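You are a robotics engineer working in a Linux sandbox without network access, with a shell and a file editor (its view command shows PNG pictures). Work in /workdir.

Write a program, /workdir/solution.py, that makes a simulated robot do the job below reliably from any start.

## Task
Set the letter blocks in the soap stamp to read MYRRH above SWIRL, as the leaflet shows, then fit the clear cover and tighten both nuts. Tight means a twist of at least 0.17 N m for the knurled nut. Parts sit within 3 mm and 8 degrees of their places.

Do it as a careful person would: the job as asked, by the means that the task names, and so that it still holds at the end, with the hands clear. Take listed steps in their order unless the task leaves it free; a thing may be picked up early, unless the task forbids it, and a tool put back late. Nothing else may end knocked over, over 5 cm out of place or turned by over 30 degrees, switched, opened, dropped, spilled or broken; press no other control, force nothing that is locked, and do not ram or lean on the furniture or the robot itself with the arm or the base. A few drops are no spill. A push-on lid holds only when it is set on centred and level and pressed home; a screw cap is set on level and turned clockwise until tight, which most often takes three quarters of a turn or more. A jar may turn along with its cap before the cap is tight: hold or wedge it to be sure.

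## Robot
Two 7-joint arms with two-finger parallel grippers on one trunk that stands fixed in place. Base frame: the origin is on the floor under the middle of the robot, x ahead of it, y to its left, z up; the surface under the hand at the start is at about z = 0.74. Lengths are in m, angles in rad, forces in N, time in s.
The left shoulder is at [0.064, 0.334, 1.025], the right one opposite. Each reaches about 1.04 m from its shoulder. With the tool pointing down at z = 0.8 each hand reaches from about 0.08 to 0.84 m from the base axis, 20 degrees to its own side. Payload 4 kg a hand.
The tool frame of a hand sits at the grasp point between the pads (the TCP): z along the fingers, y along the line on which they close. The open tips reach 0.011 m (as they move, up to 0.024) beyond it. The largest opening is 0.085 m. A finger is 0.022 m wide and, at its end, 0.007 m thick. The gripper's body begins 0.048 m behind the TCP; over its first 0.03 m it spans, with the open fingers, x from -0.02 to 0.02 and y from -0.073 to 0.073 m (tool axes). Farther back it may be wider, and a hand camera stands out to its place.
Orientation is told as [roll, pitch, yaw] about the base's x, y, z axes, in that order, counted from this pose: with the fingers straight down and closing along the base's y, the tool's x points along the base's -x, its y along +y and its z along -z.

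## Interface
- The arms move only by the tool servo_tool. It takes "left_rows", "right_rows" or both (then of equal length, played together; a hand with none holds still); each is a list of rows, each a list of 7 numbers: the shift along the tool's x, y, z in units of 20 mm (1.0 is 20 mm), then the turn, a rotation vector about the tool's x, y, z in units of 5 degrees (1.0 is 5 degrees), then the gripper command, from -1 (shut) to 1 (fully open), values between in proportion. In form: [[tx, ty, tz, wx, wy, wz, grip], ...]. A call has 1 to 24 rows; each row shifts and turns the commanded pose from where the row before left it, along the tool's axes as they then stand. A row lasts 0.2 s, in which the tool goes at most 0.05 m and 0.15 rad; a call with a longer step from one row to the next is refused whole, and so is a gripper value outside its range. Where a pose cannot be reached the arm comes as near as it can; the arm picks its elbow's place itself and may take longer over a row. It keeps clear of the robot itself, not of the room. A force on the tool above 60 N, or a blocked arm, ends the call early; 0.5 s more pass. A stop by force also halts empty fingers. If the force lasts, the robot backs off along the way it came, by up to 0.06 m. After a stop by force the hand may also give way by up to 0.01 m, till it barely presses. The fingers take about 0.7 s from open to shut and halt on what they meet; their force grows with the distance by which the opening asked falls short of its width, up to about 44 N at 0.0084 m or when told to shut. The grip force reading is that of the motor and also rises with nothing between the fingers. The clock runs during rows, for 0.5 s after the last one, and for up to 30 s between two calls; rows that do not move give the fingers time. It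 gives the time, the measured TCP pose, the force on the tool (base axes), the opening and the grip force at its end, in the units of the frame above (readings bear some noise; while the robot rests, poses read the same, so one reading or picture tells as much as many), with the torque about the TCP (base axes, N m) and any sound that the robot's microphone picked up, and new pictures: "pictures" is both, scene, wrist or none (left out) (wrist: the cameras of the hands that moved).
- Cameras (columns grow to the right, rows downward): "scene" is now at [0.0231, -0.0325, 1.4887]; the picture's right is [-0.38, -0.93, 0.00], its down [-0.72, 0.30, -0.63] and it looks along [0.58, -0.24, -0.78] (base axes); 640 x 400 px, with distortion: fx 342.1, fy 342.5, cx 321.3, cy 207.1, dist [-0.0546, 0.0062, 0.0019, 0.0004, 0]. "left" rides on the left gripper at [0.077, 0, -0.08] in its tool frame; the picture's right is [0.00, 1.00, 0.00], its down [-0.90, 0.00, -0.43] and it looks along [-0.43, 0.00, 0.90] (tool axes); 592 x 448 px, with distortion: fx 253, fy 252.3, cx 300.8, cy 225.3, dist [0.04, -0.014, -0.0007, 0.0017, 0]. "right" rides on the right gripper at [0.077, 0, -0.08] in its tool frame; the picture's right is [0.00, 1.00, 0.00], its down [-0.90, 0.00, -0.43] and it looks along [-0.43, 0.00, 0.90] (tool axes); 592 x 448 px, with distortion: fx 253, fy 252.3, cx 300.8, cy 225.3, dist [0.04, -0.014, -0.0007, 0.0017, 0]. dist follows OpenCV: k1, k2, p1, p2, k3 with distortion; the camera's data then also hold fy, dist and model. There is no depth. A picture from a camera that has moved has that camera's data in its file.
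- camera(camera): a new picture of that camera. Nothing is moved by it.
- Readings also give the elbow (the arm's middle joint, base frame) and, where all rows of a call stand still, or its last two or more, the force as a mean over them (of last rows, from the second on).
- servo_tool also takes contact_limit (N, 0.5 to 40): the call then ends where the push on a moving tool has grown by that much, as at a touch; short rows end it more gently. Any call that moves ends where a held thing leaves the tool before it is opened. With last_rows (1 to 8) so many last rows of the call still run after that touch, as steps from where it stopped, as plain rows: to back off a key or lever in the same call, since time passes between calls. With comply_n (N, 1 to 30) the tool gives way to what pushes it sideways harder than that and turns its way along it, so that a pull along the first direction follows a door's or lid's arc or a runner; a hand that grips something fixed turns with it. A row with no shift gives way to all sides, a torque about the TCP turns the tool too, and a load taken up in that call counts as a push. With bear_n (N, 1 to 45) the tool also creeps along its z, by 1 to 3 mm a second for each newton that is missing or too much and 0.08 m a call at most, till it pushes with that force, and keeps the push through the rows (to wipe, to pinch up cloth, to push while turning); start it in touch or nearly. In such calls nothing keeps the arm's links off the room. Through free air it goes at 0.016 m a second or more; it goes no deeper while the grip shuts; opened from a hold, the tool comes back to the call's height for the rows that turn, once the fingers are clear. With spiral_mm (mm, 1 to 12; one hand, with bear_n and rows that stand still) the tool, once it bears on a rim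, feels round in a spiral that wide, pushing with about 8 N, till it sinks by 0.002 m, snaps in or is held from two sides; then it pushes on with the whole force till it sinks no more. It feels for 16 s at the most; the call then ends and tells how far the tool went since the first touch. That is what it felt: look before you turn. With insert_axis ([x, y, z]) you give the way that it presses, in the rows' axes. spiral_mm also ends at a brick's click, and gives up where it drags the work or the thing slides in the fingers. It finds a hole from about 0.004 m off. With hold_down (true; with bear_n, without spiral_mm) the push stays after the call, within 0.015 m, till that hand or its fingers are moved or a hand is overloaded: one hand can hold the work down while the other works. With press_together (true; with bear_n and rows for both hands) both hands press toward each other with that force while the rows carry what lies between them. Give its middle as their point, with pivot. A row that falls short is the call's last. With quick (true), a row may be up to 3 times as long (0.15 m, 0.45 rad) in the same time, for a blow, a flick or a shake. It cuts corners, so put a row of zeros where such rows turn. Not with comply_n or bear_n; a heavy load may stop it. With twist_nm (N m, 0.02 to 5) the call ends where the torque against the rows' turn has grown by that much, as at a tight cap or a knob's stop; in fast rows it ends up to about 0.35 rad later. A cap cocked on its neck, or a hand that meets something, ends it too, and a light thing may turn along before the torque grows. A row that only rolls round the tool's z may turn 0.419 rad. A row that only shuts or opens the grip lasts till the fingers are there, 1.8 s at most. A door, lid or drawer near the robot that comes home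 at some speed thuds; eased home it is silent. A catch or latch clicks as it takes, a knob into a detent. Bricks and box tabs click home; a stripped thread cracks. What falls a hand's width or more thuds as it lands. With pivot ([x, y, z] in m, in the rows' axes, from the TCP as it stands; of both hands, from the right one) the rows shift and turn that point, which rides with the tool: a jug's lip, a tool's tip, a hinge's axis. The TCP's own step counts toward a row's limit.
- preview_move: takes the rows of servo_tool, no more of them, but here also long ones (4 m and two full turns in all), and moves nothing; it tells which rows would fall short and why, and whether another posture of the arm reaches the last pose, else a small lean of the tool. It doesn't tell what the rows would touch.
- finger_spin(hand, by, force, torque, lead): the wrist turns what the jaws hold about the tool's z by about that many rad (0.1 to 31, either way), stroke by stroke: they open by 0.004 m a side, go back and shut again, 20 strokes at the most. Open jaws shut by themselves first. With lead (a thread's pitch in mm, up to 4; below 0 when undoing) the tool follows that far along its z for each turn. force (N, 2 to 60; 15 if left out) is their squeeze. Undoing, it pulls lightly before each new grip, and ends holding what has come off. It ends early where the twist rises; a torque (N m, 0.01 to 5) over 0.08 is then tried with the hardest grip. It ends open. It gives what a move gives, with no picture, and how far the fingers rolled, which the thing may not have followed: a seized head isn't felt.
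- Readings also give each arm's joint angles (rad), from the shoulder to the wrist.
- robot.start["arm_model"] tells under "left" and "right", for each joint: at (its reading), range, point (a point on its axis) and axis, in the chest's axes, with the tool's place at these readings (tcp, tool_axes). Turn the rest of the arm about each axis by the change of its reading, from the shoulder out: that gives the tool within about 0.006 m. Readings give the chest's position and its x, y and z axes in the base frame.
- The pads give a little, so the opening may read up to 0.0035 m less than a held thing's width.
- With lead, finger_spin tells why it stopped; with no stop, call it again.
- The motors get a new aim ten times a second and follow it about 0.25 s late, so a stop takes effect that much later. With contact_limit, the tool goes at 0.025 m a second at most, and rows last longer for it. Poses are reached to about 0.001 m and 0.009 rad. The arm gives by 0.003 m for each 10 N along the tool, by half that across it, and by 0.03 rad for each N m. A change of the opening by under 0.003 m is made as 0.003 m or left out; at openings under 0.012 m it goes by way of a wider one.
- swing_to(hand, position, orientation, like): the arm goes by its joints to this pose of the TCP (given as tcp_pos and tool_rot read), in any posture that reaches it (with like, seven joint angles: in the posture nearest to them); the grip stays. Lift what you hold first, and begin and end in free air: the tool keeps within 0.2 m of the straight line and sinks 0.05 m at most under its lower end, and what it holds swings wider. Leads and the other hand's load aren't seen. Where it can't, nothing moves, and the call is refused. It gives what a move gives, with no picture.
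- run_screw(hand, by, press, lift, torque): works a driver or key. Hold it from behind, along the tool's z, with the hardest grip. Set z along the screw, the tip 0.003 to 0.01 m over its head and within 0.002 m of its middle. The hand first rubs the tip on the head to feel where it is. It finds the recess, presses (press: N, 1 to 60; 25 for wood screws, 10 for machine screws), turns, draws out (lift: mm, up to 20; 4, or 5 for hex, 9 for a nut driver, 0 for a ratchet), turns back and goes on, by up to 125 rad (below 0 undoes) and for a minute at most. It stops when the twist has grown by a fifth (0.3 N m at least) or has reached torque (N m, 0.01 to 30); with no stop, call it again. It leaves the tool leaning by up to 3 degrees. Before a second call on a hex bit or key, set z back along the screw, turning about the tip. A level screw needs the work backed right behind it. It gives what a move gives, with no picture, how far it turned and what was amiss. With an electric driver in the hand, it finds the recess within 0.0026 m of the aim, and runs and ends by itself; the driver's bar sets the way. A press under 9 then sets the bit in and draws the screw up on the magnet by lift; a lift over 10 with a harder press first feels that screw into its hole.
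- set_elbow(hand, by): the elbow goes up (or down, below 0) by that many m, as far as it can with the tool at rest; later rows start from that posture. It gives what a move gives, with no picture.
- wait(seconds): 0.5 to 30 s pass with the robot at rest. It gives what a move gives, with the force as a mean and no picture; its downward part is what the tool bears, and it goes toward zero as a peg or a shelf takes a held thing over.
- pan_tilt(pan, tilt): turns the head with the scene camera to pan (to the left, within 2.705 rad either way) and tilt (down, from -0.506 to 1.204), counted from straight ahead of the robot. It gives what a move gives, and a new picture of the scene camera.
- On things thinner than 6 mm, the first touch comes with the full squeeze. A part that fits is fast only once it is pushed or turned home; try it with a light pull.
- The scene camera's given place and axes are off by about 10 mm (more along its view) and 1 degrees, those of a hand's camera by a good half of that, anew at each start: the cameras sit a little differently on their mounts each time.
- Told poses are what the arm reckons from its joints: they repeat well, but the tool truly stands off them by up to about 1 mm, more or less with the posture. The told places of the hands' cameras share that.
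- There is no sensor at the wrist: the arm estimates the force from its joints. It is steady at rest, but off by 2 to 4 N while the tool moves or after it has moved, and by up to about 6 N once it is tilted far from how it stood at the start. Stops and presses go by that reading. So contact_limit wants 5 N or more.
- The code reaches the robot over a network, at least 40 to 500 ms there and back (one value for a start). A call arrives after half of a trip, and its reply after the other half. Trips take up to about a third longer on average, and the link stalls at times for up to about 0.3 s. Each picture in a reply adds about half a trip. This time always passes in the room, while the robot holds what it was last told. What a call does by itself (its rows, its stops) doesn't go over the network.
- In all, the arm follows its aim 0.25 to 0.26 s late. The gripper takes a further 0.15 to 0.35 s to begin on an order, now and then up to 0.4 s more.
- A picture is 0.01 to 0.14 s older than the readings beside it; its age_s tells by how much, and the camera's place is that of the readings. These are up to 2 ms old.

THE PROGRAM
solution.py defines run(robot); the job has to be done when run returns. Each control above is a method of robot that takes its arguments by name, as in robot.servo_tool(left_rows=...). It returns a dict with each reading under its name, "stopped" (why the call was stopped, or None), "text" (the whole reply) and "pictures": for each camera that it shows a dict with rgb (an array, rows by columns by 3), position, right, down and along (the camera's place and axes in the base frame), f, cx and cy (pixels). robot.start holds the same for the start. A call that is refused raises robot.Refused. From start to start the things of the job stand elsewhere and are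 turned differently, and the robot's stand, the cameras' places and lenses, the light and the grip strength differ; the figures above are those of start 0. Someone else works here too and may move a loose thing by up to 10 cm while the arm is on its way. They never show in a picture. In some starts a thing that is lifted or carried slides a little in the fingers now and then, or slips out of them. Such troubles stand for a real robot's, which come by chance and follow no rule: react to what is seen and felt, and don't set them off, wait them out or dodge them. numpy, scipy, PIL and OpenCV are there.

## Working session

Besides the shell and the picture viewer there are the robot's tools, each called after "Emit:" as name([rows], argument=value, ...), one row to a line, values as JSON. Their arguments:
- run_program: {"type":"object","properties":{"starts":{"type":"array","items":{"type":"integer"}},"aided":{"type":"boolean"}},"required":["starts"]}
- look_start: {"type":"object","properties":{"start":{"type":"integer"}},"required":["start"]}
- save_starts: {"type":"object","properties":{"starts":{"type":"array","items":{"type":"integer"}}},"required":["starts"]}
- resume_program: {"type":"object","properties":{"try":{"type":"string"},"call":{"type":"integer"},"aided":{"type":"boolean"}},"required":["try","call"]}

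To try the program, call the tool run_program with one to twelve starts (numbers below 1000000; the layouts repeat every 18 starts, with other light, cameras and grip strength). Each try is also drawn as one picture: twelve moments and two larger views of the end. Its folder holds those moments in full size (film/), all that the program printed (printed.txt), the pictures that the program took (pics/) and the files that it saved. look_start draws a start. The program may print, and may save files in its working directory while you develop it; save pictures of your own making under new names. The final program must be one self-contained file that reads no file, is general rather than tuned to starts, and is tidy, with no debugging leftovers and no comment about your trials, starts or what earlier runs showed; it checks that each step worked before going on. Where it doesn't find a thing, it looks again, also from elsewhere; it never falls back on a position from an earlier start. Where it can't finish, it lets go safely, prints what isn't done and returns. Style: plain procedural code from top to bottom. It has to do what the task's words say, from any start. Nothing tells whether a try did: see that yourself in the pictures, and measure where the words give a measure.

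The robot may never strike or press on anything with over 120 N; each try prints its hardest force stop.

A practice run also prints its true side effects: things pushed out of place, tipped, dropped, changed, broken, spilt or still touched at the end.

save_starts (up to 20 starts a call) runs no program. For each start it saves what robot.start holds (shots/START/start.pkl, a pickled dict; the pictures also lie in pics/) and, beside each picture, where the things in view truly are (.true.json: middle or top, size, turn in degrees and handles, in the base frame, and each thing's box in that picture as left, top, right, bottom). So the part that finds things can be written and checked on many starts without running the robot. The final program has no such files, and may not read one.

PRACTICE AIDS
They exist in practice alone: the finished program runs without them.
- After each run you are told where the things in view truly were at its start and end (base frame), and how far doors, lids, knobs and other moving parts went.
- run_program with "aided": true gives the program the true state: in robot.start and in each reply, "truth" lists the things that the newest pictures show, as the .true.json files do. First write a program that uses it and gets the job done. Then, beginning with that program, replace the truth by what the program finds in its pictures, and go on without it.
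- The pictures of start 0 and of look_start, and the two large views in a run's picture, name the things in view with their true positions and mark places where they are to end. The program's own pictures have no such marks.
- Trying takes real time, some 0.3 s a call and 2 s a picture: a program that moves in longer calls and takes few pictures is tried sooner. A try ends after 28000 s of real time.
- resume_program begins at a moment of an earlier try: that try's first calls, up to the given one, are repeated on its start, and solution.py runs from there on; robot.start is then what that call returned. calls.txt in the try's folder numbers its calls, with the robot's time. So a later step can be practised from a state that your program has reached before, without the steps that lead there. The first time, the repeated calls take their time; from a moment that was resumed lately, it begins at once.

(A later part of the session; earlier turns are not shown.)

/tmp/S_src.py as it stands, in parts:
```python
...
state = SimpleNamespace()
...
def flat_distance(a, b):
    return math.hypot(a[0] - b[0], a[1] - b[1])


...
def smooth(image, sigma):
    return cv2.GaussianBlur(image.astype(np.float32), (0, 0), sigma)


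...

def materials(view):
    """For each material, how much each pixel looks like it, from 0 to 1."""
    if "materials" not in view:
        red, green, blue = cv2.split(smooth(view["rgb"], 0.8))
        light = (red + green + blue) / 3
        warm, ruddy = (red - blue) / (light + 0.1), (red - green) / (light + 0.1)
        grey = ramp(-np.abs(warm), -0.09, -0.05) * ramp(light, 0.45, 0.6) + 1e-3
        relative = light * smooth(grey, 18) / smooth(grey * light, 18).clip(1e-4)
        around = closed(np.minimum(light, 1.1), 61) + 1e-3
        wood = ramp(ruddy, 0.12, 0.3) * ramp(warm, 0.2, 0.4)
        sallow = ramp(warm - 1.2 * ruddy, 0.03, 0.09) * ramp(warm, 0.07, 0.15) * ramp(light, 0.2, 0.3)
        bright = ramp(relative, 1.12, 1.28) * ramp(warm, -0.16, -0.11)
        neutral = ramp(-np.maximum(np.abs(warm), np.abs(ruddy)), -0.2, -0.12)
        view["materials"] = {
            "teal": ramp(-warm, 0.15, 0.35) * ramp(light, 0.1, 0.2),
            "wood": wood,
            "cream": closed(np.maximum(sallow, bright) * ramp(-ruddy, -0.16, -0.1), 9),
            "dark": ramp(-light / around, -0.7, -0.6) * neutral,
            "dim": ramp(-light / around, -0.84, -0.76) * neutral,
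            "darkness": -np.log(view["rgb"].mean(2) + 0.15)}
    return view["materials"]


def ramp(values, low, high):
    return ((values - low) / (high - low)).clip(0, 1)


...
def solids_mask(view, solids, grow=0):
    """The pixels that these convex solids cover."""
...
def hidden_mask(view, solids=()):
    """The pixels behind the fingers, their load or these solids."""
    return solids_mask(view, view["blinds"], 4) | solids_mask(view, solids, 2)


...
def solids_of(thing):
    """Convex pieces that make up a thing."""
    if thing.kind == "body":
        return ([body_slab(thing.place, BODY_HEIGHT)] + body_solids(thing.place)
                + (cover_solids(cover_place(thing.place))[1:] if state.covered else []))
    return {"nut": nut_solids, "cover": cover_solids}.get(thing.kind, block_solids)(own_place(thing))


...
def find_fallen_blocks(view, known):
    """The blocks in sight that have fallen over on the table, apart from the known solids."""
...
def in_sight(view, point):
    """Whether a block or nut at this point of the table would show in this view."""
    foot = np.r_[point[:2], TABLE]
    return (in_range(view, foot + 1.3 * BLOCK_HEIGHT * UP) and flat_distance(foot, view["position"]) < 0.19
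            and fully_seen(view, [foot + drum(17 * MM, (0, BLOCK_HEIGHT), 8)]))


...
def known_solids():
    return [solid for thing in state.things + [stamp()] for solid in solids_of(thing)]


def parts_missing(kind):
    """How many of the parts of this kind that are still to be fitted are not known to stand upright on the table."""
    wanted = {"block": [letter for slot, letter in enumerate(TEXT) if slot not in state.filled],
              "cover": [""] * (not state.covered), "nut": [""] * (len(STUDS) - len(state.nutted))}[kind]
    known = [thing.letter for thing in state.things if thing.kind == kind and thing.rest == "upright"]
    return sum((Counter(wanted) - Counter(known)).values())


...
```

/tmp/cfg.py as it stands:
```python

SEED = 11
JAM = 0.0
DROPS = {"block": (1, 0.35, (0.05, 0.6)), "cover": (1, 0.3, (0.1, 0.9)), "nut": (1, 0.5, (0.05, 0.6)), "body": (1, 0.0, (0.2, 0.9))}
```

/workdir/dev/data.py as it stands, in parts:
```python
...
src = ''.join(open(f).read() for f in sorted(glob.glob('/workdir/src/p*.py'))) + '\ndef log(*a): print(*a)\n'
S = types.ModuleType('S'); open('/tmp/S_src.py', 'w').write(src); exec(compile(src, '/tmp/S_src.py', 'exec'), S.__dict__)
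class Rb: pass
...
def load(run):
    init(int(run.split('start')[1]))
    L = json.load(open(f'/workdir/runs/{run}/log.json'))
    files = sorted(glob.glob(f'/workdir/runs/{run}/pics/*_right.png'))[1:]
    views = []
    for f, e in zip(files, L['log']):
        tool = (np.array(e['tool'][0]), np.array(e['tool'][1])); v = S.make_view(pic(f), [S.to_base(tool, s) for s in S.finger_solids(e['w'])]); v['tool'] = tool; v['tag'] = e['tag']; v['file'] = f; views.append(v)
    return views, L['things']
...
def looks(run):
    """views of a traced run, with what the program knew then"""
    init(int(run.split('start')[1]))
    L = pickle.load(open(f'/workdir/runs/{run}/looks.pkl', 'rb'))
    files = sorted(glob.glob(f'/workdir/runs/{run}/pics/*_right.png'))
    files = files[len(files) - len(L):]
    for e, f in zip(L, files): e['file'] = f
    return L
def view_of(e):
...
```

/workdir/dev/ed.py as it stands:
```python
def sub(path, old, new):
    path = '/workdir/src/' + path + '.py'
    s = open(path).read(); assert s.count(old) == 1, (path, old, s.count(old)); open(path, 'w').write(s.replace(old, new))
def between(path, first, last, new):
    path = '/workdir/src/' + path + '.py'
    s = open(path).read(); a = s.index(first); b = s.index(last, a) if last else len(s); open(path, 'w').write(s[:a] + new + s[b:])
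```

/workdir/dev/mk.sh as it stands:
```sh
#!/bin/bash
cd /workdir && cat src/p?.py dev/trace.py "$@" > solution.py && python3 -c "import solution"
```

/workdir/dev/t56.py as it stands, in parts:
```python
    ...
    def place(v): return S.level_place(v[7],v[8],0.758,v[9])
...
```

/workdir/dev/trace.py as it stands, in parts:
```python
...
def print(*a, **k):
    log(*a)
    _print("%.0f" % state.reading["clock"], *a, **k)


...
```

View /tmp/v.png

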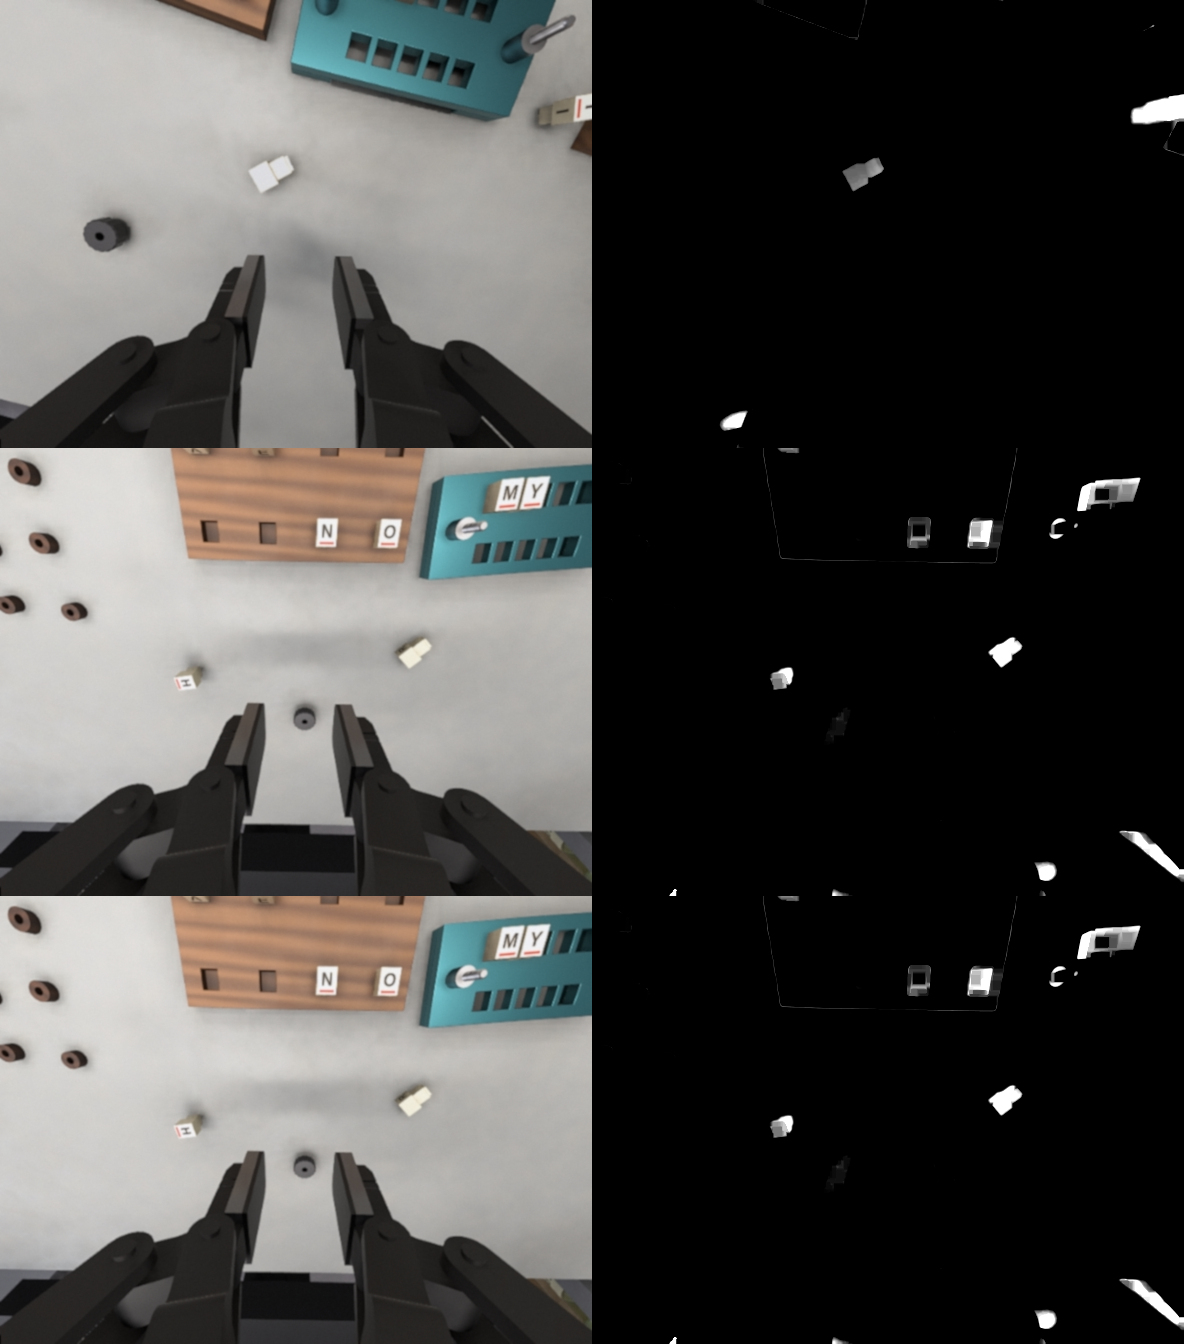

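```bash
cd /workdir/dev && cat > t80.py <<'E'
from data import *
import cv2
rows=[]
runs=sorted(os.path.basename(os.path.dirname(f)) for f in glob.glob('/workdir/runs/0[45]*/looks.pkl'))
for run in runs:
    try: L=looks(run)
    except Exception as ex: print(run,ex); continue
    for i,e in enumerate(L[:-1]):
        if e['load'] or 'look_over' not in e['who']: continue
        # fallen blocks as known just before or after this look
        F=[t for t in L[i+1]['things'] if t.kind=='block' and t.rest!='upright'] or ([t for t in e['things'] if t.kind=='block' and t.rest!='upright'])
        if not F: continue
        v=view_of(e)
        for t in F:
            if not S.in_sight(v,t.place[0]): continue
            m=cv2.erode(S.solids_mask(v,S.solids_of(t)),np.ones((7,7),np.uint8))>0
            red,green,blue=cv2.split(S.smooth(v['rgb'],0.8)); light=(red+green+blue)/3; warm=(red-blue)/(light+0.1)
            grey=S.ramp(-np.abs(warm),-0.09,-0.05)*S.ramp(light,0.45,0.6)+1e-3
            rel=light*S.smooth(grey,18)/S.smooth(grey*light,18).clip(1e-4)
            near=(S.solids_mask(v,S.solids_of(t),70)>0)&(S.solids_mask(v,S.solids_of(t)+S.known_solids(),8)==0)&(S.hidden_mask(v)==0)
            raw=cv2.imread(e['file']).mean(2)
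            rows.append((float(S.materials(v)['cream'][m].mean()),float(np.median(rel[m])),float(np.median(warm[m])),float(np.percentile(rel[near],99)),float(np.median(raw[m])),float(np.median(raw[near])),S.flat_distance(v['position'],t.place[0]),run,e['clock'],t.rest))
rows.sort(); pickle.dump(rows,open('/tmp/rows.pkl','wb'))
print(len(rows), np.percentile([r[0] for r in rows],[1,5,10,25,50]).round(2), 'table rel 99%', np.percentile([r[3] for r in rows],[50,90,99]).round(2))
for r in rows[:28]: print(np.round(r[:7],2).tolist(),r[7:])
E
time python3 t80.py
```

```text
53 [0.61 0.68 0.77 0.87 0.99] table rel 99% [1.05 1.07 1.12]
[0.61, 1.21, -0.05, 1.06, 214.67, 167.33, 0.03] ('049_start82', 205.1, 'face')
[0.61, 1.19, -0.11, 1.03, 253.67, 216.33, 0.13] ('049_start222224', 809.6, 'face')
[0.63, 1.22, -0.05, 1.06, 254.67, 206.0, 0.0] ('049_start118', 456.8, 'face')
[0.72, 1.22, -0.0, 1.03, 221.0, 174.33, 0.16] ('053_start75', 813.9, 'face')
[0.75, 1.21, -0.03, 1.03, 253.67, 203.33, 0.14] ('041_start35', 571.7, 'face')
[0.77, 1.23, -0.04, 1.04, 243.33, 190.0, 0.12] ('053_start101', 531.2, 'face')
[0.79, 1.25, -0.11, 1.04, 254.33, 210.0, 0.04] ('049_start222224', 806.7, 'face')
[0.8, 1.24, 0.01, 1.03, 252.33, 190.33, 0.06] ('053_start75', 712.7, 'face')
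[0.8, 1.37, 0.07, 1.03, 243.33, 171.33, 0.16] ('049_start118', 454.9, 'face')
[0.82, 1.47, 0.09, 1.04, 239.67, 165.33, 0.16] ('049_start118', 480.6, 'face')
[0.84, 1.26, -0.04, 1.06, 253.33, 196.33, 0.0] ('049_start118', 431.5, 'face')
[0.85, 1.25, -0.02, 1.05, 244.0, 192.67, 0.1] ('053_start101', 528.4, 'face')
[0.86, 1.28, 0.0, 1.05, 249.67, 187.33, 0.04] ('049_start82', 209.4, 'face')
[0.87, 1.26, -0.03, 1.06, 253.0, 194.33, 0.01] ('049_start118', 449.4, 'face')
[0.88, 1.23, 0.01, 1.03, 227.67, 179.67, 0.17] ('053_start75', 811.2, 'face')
[0.89, 1.26, 0.0, 1.04, 241.0, 184.33, 0.12] ('053_start75', 978.9, 'face')
[0.9, 1.24, 0.0, 1.04, 230.0, 177.67, 0.15] ('053_start75', 184.7, 'face')
[0.93, 1.14, 0.17, 1.05, 187.17, 169.67, 0.16] ('049_start118', 334.4, 'top')
[0.94, 1.24, 0.17, 1.06, 204.67, 167.67, 0.07] ('049_start118', 328.9, 'top')
[0.94, 1.25, 0.01, 1.04, 237.33, 185.0, 0.18] ('053_start75', 182.3, 'face')
[0.96, 1.32, -0.01, 1.04, 221.0, 161.33, 0.06] ('053_start91', 867.5, 'face')
[0.96, 1.41, 0.08, 1.04, 243.5, 176.0, 0.06] ('049_start118', 626.4, 'face')
[0.96, 1.32, 0.0, 1.05, 250.67, 178.67, 0.02] ('041_start35', 169.9, 'face')
[0.98, 1.31, 0.02, 1.04, 230.67, 170.67, 0.01] ('053_start75', 808.0, 'face')
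[0.98, 1.29, 0.03, 1.04, 242.67, 176.33, 0.02] ('049_start222224', 521.5, 'face')
[0.98, 1.49, 0.09, 1.07, 235.33, 162.0, 0.05] ('041_start35', 175.2, 'face')
[0.99, 1.46, 0.13, 1.03, 209.0, 151.67, 0.13] ('053_start91', 967.3, 'face')
[0.99, 1.27, -0.01, 1.05, 237.0, 173.0, 0.03] ('053_start75', 179.3, 'face')
real	0m7.428s
user	0m6.795s
sys	0m0.391s
```

```bash
cd /workdir/dev && cat > t81.py <<'E'
from data import *
import cv2, sys
cv2.setNumThreads(1)
part=int(sys.argv[1])
src=open('/tmp/S_src.py').read()
a=src.index('def materials(view):'); b=src.index('def ramp(')
fn={}
for name,(lo,hi,w0,w1) in dict(old=(1.12,1.28,-0.16,-0.11),mid=(1.1,1.22,-0.18,-0.13),low=(1.09,1.18,-0.18,-0.13)).items():
    d=dict(S.__dict__); exec(src[a:b].replace('ramp(relative, 1.12, 1.28) * ramp(warm, -0.16, -0.11)',f'ramp(relative, {lo}, {hi}) * ramp(warm, {w0}, {w1})'),d); fn[name]=d['materials']
runs=sorted(os.path.basename(os.path.dirname(f)) for f in glob.glob('/workdir/runs/0[45]*/looks.pkl'))[part::2]
out=[]
for run in runs:
    L=looks(run)
    for i,e in enumerate(L[:-1]):
        if e['load'] or not e['things'] or len(e['filled'])==10: continue
        v=view_of(e); S.state.things=[t for t in L[i+1]['things'] if t.rest=='upright']+[t for t in e['things'] if t.rest=='upright' and t.kind!='block']
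        missing=S.parts_missing('block')
        if not missing and i%3: continue
        r={}
        for name,f in fn.items():
            v.pop('materials',None); f(v)
            F=list(filter(S.on_table,S.find_fallen_blocks(v,S.known_solids())))
            r[name]=[(t.rest,round(t.score,2),t.place[0][:2].round(3).tolist()) for t in F]
        out.append((run,e['clock'],e['who'],missing,e['file'],r))
pickle.dump(out,open(f'/tmp/t81_{part}.pkl','wb'))
E
(timeout 560 python3 t81.py 0 >/dev/null & timeout 560 python3 t81.py 1 > /dev/null; wait); python3 - <<'E'
import pickle,numpy as np
O=pickle.load(open('/tmp/t81_0.pkl','rb'))+pickle.load(open('/tmp/t81_1.pkl','rb'))
print(len(O),sum(o[3]>0 for o in O))
for n in ('old','mid','low'):
    print(n,'finds when missing',sum(len(o[5][n]) for o in O if o[3]),'when none missing',sum(len(o[5][n]) for o in O if not o[3]),'mean score',np.mean([t[1] for o in O if o[3] for t in o[5][n]]).round(3))
for o in O:
    if len({len(v) for v in o[5].values()})>1 or len({tuple(t[0] for t in v) for v in o[5].values()})>1: print(o[0],o[1],o[3],{k:[(t[0],t[1]) for t in v] for k,v in o[5].items()},[t[2] for v in o[5].values() for t in v][-1])
E
```

```text
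1028 821
old finds when missing 663 when none missing 0 mean score 0.938
mid finds when missing 713 when none missing 0 mean score 0.943
low finds when missing 726 when none missing 0 mean score 0.944
041_start32 120.0 1 {'old': [], 'mid': [('top', 0.95)], 'low': [('top', 0.95)]} [0.547, -0.359]
041_start32 398.8 1 {'old': [('top', 0.95)], 'mid': [], 'low': []} [0.674, -0.008]
041_start38 155.8 1 {'old': [], 'mid': [('top', 0.89)], 'low': [('top', 0.9)]} [0.441, -0.253]
045_start46 218.6 1 {'old': [('face', 0.98)], 'mid': [('face', 0.97)], 'low': [('side', 0.97)]} [0.789, -0.146]
045_start46 437.7 1 {'old': [], 'mid': [('top', 0.88)], 'low': [('top', 0.89)]} [0.72, -0.591]
049_start118 103.4 1 {'old': [], 'mid': [('top', 0.93)], 'low': [('top', 0.94)]} [0.584, -0.098]
049_start118 153.3 1 {'old': [], 'mid': [('top', 0.88)], 'low': [('top', 0.89)]} [0.555, -0.169]
049_start118 474.9 1 {'old': [('face', 0.98)], 'mid': [('side', 0.98)], 'low': [('side', 0.98)]} [0.564, -0.363]
049_start118 574.5 1 {'old': [], 'mid': [], 'low': [('top', 0.89)]} [0.545, -0.46]
049_start118 777.8 1 {'old': [('top', 0.94)], 'mid': [], 'low': []} [0.585, -0.097]
053_start101 330.9 1 {'old': [('top', 0.95)], 'mid': [], 'low': []} [0.749, -0.475]
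053_start101 509.9 1 {'old': [], 'mid': [('top', 0.89)], 'low': [('top', 0.9)]} [0.504, -0.186]
053_start82 156.8 1 {'old': [('top', 0.88)], 'mid': [], 'low': []} [0.556, -0.172]
053_start82 174.5 1 {'old': [], 'mid': [('face', 0.94)], 'low': [('face', 0.96)]} [0.556, -0.161]
053_start82 180.1 1 {'old': [], 'mid': [('face', 0.95)], 'low': [('face', 0.96)]} [0.556, -0.162]
053_start82 181.8 1 {'old': [], 'mid': [('face', 0.95)], 'low': [('face', 0.96)]} [0.556, -0.162]
053_start82 183.6 1 {'old': [], 'mid': [('face', 0.95)], 'low': [('face', 0.96)]} [0.556, -0.162]
053_start82 185.3 1 {'old': [], 'mid': [('face', 0.95)], 'low': [('face', 0.96)]} [0.556, -0.162]
053_start82 192.9 1 {'old': [], 'mid': [('face', 0.95)], 'low': [('face', 0.97)]} [0.555, -0.161]
053_start82 194.6 1 {'old': [], 'mid': [], 'low': [('face', 0.9)]} [0.554, -0.161]
053_start82 196.4 1 {'old': [], 'mid': [('face', 0.95)], 'low': [('face', 0.96)]} [0.556, -0.161]
053_start82 198.2 1 {'old': [], 'mid': [('face', 0.94)], 'low': [('face', 0.96)]} [0.556, -0.162]
053_start82 200.0 1 {'old': [], 'mid': [('face', 0.95)], 'low': [('face', 0.96)]} [0.556, -0.162]
053_start82 201.8 1 {'old': [], 'mid': [('face', 0.95)], 'low': [('face', 0.96)]} [0.556, -0.162]
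053_start82 209.4 1 {'old': [], 'mid': [('face', 0.96)], 'low': [('face', 0.97)]} [0.555, -0.161]
053_start82 211.1 1 {'old': [], 'mid': [], 'low': [('face', 0.9)]} [0.554, -0.162]
053_start82 212.8 1 {'old': [], 'mid': [('face', 0.95)], 'low': [('face', 0.96)]} [0.556, -0.161]
053_start82 214.5 1 {'old': [], 'mid': [('face', 0.95)], 'low': [('face', 0.96)]} [0.556, -0.161]
053_start82 216.2 1 {'old': [], 'mid': [('face', 0.95)], 'low': [('face', 0.96)]} [0.556, -0.161]
053_start82 218.0 1 {'old': [], 'mid': [('face', 0.95)], 'low': [('face', 0.96)]} [0.556, -0.161]
053_start82 225.6 1 {'old': [], 'mid': [('face', 0.95)], 'low': [('face', 0.97)]} [0.556, -0.161]
053_start82 227.3 1 {'old': [], 'mid': [], 'low': [('face', 0.9)]} [0.554, -0.162]
053_start82 229.1 1 {'old': [], 'mid': [('face', 0.95)], 'low': [('face', 0.96)]} [0.556, -0.161]
053_start82 230.9 1 {'old': [], 'mid': [('face', 0.95)], 'low': [('face', 0.96)]} [0.556, -0.162]
053_start82 232.8 1 {'old': [], 'mid': [('face', 0.95)], 'low': [('face', 0.96)]} [0.556, -0.162]
053_start82 234.5 1 {'old': [], 'mid': [('face', 0.95)], 'low': [('face', 0.96)]} [0.556, -0.162]
053_start82 242.1 1 {'old': [], 'mid': [('face', 0.96)], 'low': [('face', 0.97)]} [0.555, -0.161]
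053_start82 243.9 1 {'old': [], 'mid': [], 'low': [('face', 0.9)]} [0.554, -0.161]
053_start82 245.6 1 {'old': [], 'mid': [('face', 0.95)], 'low': [('face', 0.96)]} [0.556, -0.162]
053_start82 247.7 1 {'old': [], 'mid': [('face', 0.95)], 'low': [('face', 0.96)]} [0.556, -0.162]
053_start82 249.5 1 {'old': [], 'mid': [('face', 0.95)], 'low': [('face', 0.96)]} [0.556, -0.162]
053_start82 251.2 1 {'old': [], 'mid': [('face', 0.94)], 'low': [('face', 0.96)]} [0.556, -0.162]
053_start82 259.1 1 {'old': [], 'mid': [('face', 0.95)], 'low': [('face', 0.97)]} [0.555, -0.161]
053_start82 260.9 1 {'old': [], 'mid': [], 'low': [('face', 0.9)]} [0.555, -0.161]
053_start82 262.8 1 {'old': [], 'mid': [('face', 0.95)], 'low': [('face', 0.96)]} [0.555, -0.162]
053_start82 264.6 1 {'old': [], 'mid': [('face', 0.95)], 'low': [('face', 0.96)]} [0.556, -0.161]
053_start82 266.5 1 {'old': [], 'mid': [('face', 0.95)], 'low': [('face', 0.96)]} [0.556, -0.161]
053_start82 268.3 1 {'old': [], 'mid': [('face', 0.95)], 'low': [('face', 0.96)]} [0.556, -0.161]
053_start82 276.0 1 {'old': [], 'mid': [('face', 0.96)], 'low': [('face', 0.97)]} [0.555, -0.161]
053_start82 277.8 1 {'old': [], 'mid': [], 'low': [('face', 0.9)]} [0.554, -0.161]
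053_start82 279.5 1 {'old': [], 'mid': [('face', 0.95)], 'low': [('face', 0.96)]} [0.556, -0.162]
053_start82 281.4 1 {'old': [], 'mid': [('face', 0.95)], 'low': [('face', 0.96)]} [0.556, -0.162]
053_start82 283.3 1 {'old': [], 'mid': [('face', 0.95)], 'low': [('face', 0.96)]} [0.556, -0.162]
053_start82 285.1 1 {'old': [], 'mid': [('face', 0.94)], 'low': [('face', 0.96)]} [0.556, -0.162]
053_start82 292.7 1 {'old': [], 'mid': [('face', 0.96)], 'low': [('face', 0.97)]} [0.555, -0.161]
053_start82 294.4 1 {'old': [], 'mid': [], 'low': [('face', 0.9)]} [0.555, -0.162]
053_start82 296.1 1 {'old': [], 'mid': [('face', 0.94)], 'low': [('face', 0.96)]} [0.556, -0.162]
053_start82 297.9 1 {'old': [], 'mid': [('face', 0.95)], 'low': [('face', 0.96)]} [0.556, -0.161]
053_start82 299.6 1 {'old': [], 'mid': [('face', 0.95)], 'low': [('face', 0.96)]} [0.556, -0.161]
053_start82 301.4 1 {'old': [], 'mid': [('face', 0.95)], 'low': [('face', 0.96)]} [0.556, -0.161]
041_start31 197.6 1 {'old': [], 'mid': [], 'low': [('top', 0.88)]} [0.498, -0.066]
041_start31 259.2 1 {'old': [], 'mid': [('top', 0.88)], 'low': [('top', 0.89)]} [0.586, -0.184]
041_start31 373.7 1 {'old': [], 'mid': [('top', 0.89)], 'low': [('top', 0.91)]} [0.72, -0.454]
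041_start35 103.3 1 {'old': [], 'mid': [], 'low': [('top', 0.89)]} [0.724, -0.658]
041_start37 94.0 1 {'old': [], 'mid': [('top', 0.88)], 'low': [('top', 0.89)]} [0.563, -0.123]
041_start37 556.1 1 {'old': [], 'mid': [('top', 0.89)], 'low': [('top', 0.91)]} [0.757, -0.181]
041_start41 77.3 1 {'old': [], 'mid': [], 'low': [('top', 0.89)]} [0.501, -0.128]
045_start49 340.3 1 {'old': [('top', 0.91)], 'mid': [], 'low': [('top', 0.92)]} [0.536, -0.288]
045_start49 400.4 1 {'old': [], 'mid': [('top', 0.95)], 'low': [('top', 0.95)]} [0.711, -0.032]
045_start52 160.2 1 {'old': [('top', 0.89)], 'mid': [], 'low': [('top', 0.89)]} [0.502, -0.234]
049_start73 182.3 1 {'old': [], 'mid': [], 'low': [('top', 0.88)]} [0.606, -0.336]
049_start73 508.0 1 {'old': [('top', 0.93)], 'mid': [('top', 0.94)], 'low': []} [0.583, -0.264]
049_start83 807.1 1 {'old': [], 'mid': [('top', 0.89)], 'low': [('top', 0.9)]} [0.505, -0.183]
053_start118 103.9 1 {'old': [], 'mid': [('top', 0.94)], 'low': [('top', 0.94)]} [0.584, -0.098]
053_start118 470.2 1 {'old': [], 'mid': [('top', 0.88)], 'low': [('top', 0.89)]} [0.545, -0.46]
053_start75 109.4 1 {'old': [('face', 0.97)], 'mid': [('face', 0.97)], 'low': [('side', 0.97)]} [0.61, -0.263]
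053_start75 117.0 1 {'old': [('face', 0.97)], 'mid': [('side', 0.97)], 'low': [('side', 0.97)]} [0.611, -0.263]
053_start75 952.2 1 {'old': [], 'mid': [('top', 0.89)], 'low': [('top', 0.9)]} [0.299, -0.114]
053_start91 619.8 1 {'old': [], 'mid': [('top', 0.89)], 'low': [('top', 0.9)]} [0.757, -0.182]
```

```bash
cd /workdir/dev && cat > e16.py <<'E'
from ed import sub, between
sub('p2', 'ramp(relative, 1.12, 1.28) * ramp(warm, -0.16, -0.11)', 'ramp(relative, 1.1, 1.21) * ramp(warm, -0.18, -0.13)')
sub('p6', '''    """A fallen part as a new look shows it, if need be a second one from the side; None if it is not there."""
    for aside in (0.0, 0.05):''', '''    """A fallen part as a new look shows it, if need be one from the side, out of the glare; None if it is not there."""
    for aside in (0.0, 0.05, 0.11, -0.09):''')
E
python3 e16.py; cd ..; awk '$1>355 && $1<420' runs/053_start75/trace.txt | cut -c1-160;  awk '$1>340 && $1<400' runs/053_start91/trace.txt | cut -c1-160
```

```text
  361.9 FORCED DROP block [ 0.427 -0.403  0.817] rel [ 59. -47.  46.]
  366.4 Trying again to set R in socket 3: the part slipped out of the fingers.
  371.6 >search ('find_stamp', array([ 0.478, -0.341,  0.758]))
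  373.9 >set_block R
  376.2 refit 1.0 [0.0003 0.0006]
  376.2 check 2 None
  376.2 >rescue ('block', array([ 0.446, -0.385,  0.869]))
  377.8 check 0 ('M', 0.93, array([ 0.6, -0.2,  0. ]))
  377.8 check 1 ('Y', 0.95, array([ 0.1, -0.2,  0. ]))
  377.8 stray [ 0.366 -0.42   0.774] 0.04
  377.8 >rescue ('block', array([ 0.446, -0.385,  0.869]))
  379.9 check 0 ('M', 0.93, array([ 0.6, -0.2,  0. ]))
  379.9 check 1 ('Y', 0.95, array([ 0.1, -0.2,  0. ]))
  379.9 stray [ 0.366 -0.42   0.774] 0.05
  379.9 >rescue ('block', array([ 0.446, -0.385,  0.869]))
  381.8 check 0 ('M', 0.91, array([ 0.6, -0.2,  0. ]))
  381.8 check 1 ('Y', 0.93, array([ 0.1, -0.2,  0. ]))
  381.8 stray [ 0.366 -0.42   0.774] 0.05
  381.8 >search ('gather', array([ 0.446, -0.385,  0.869]))
  387.5 >raise_up block  face [ 0.3605 -0.407   0.749 ] 63 s0.95
  393.9 >take block  side [ 0.3596 -0.4074  0.7475] 61 s0.98 turn 0.00 lean 0.87 room 0.017
  405.5 >put_down block
  408.7 carried 10 10 [-0.5  0.2  0.3] 0.002 [-0.2  0.5 -0.2  2.3  0.5  0.4 -1.7]
  412.0 carried 1 9 [ 0.1  0.3 -0.1] 0.006 [-0.2  0.5 -0.   2.3  0.1  0.4 -1.2]
  415.6 carried 3 6 [0.2 0.  0.3] 0.003 [-0.3  0.6  0.1  2.1 -0.2  0.7 -0.4]
  419.5 carried 6 0 [-0.1 -0.5  0.1] 0.002 [-0.2  0.9  0.2  1.5 -0.3  1.4  0. ]
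  341.4 FORCED DROP block [ 0.527 -0.2    0.81 ] rel [-34.  65.  40.]
  346.3 Trying again to set H in socket 5: the part slipped out of the fingers.
  350.1 >search ('find_stamp', array([ 0.469, -0.239,  0.758]))
  353.3 >set_block H
  355.9 refit 1.0 [0.0003 0.0013]
  355.9 check 4 None
  355.9 >rescue ('block', array([ 0.527, -0.221,  0.841]))
  358.5 >raise_up block  face [ 0.5264 -0.2358  0.749 ] -25 s0.93
  361.3 >take block  face [ 0.5262 -0.236   0.749 ] -25 s0.93 turn 3.14 lean 0.00 room 0.002
  372.8 >put_down block
  376.1 carried 8 0 [-0.2 -0.5 -0.5] 0.003 [ 0.4  0.8  0.4  1.6 -0.4  0.8 -0.9]
  387.3 >raise_up block  face [ 0.5655 -0.24    0.749 ] -61 s0.94
  389.7 >take block  face [ 0.5655 -0.2399  0.749 ] -61 s0.94 turn 0.00 lean 0.87 room 0.021
```

```bash
cd /workdir && python3 dev/final.py /tmp/clean.py; dev/mk.sh /tmp/cfg.py dev/drop.py
```

```text
2033 lines
```

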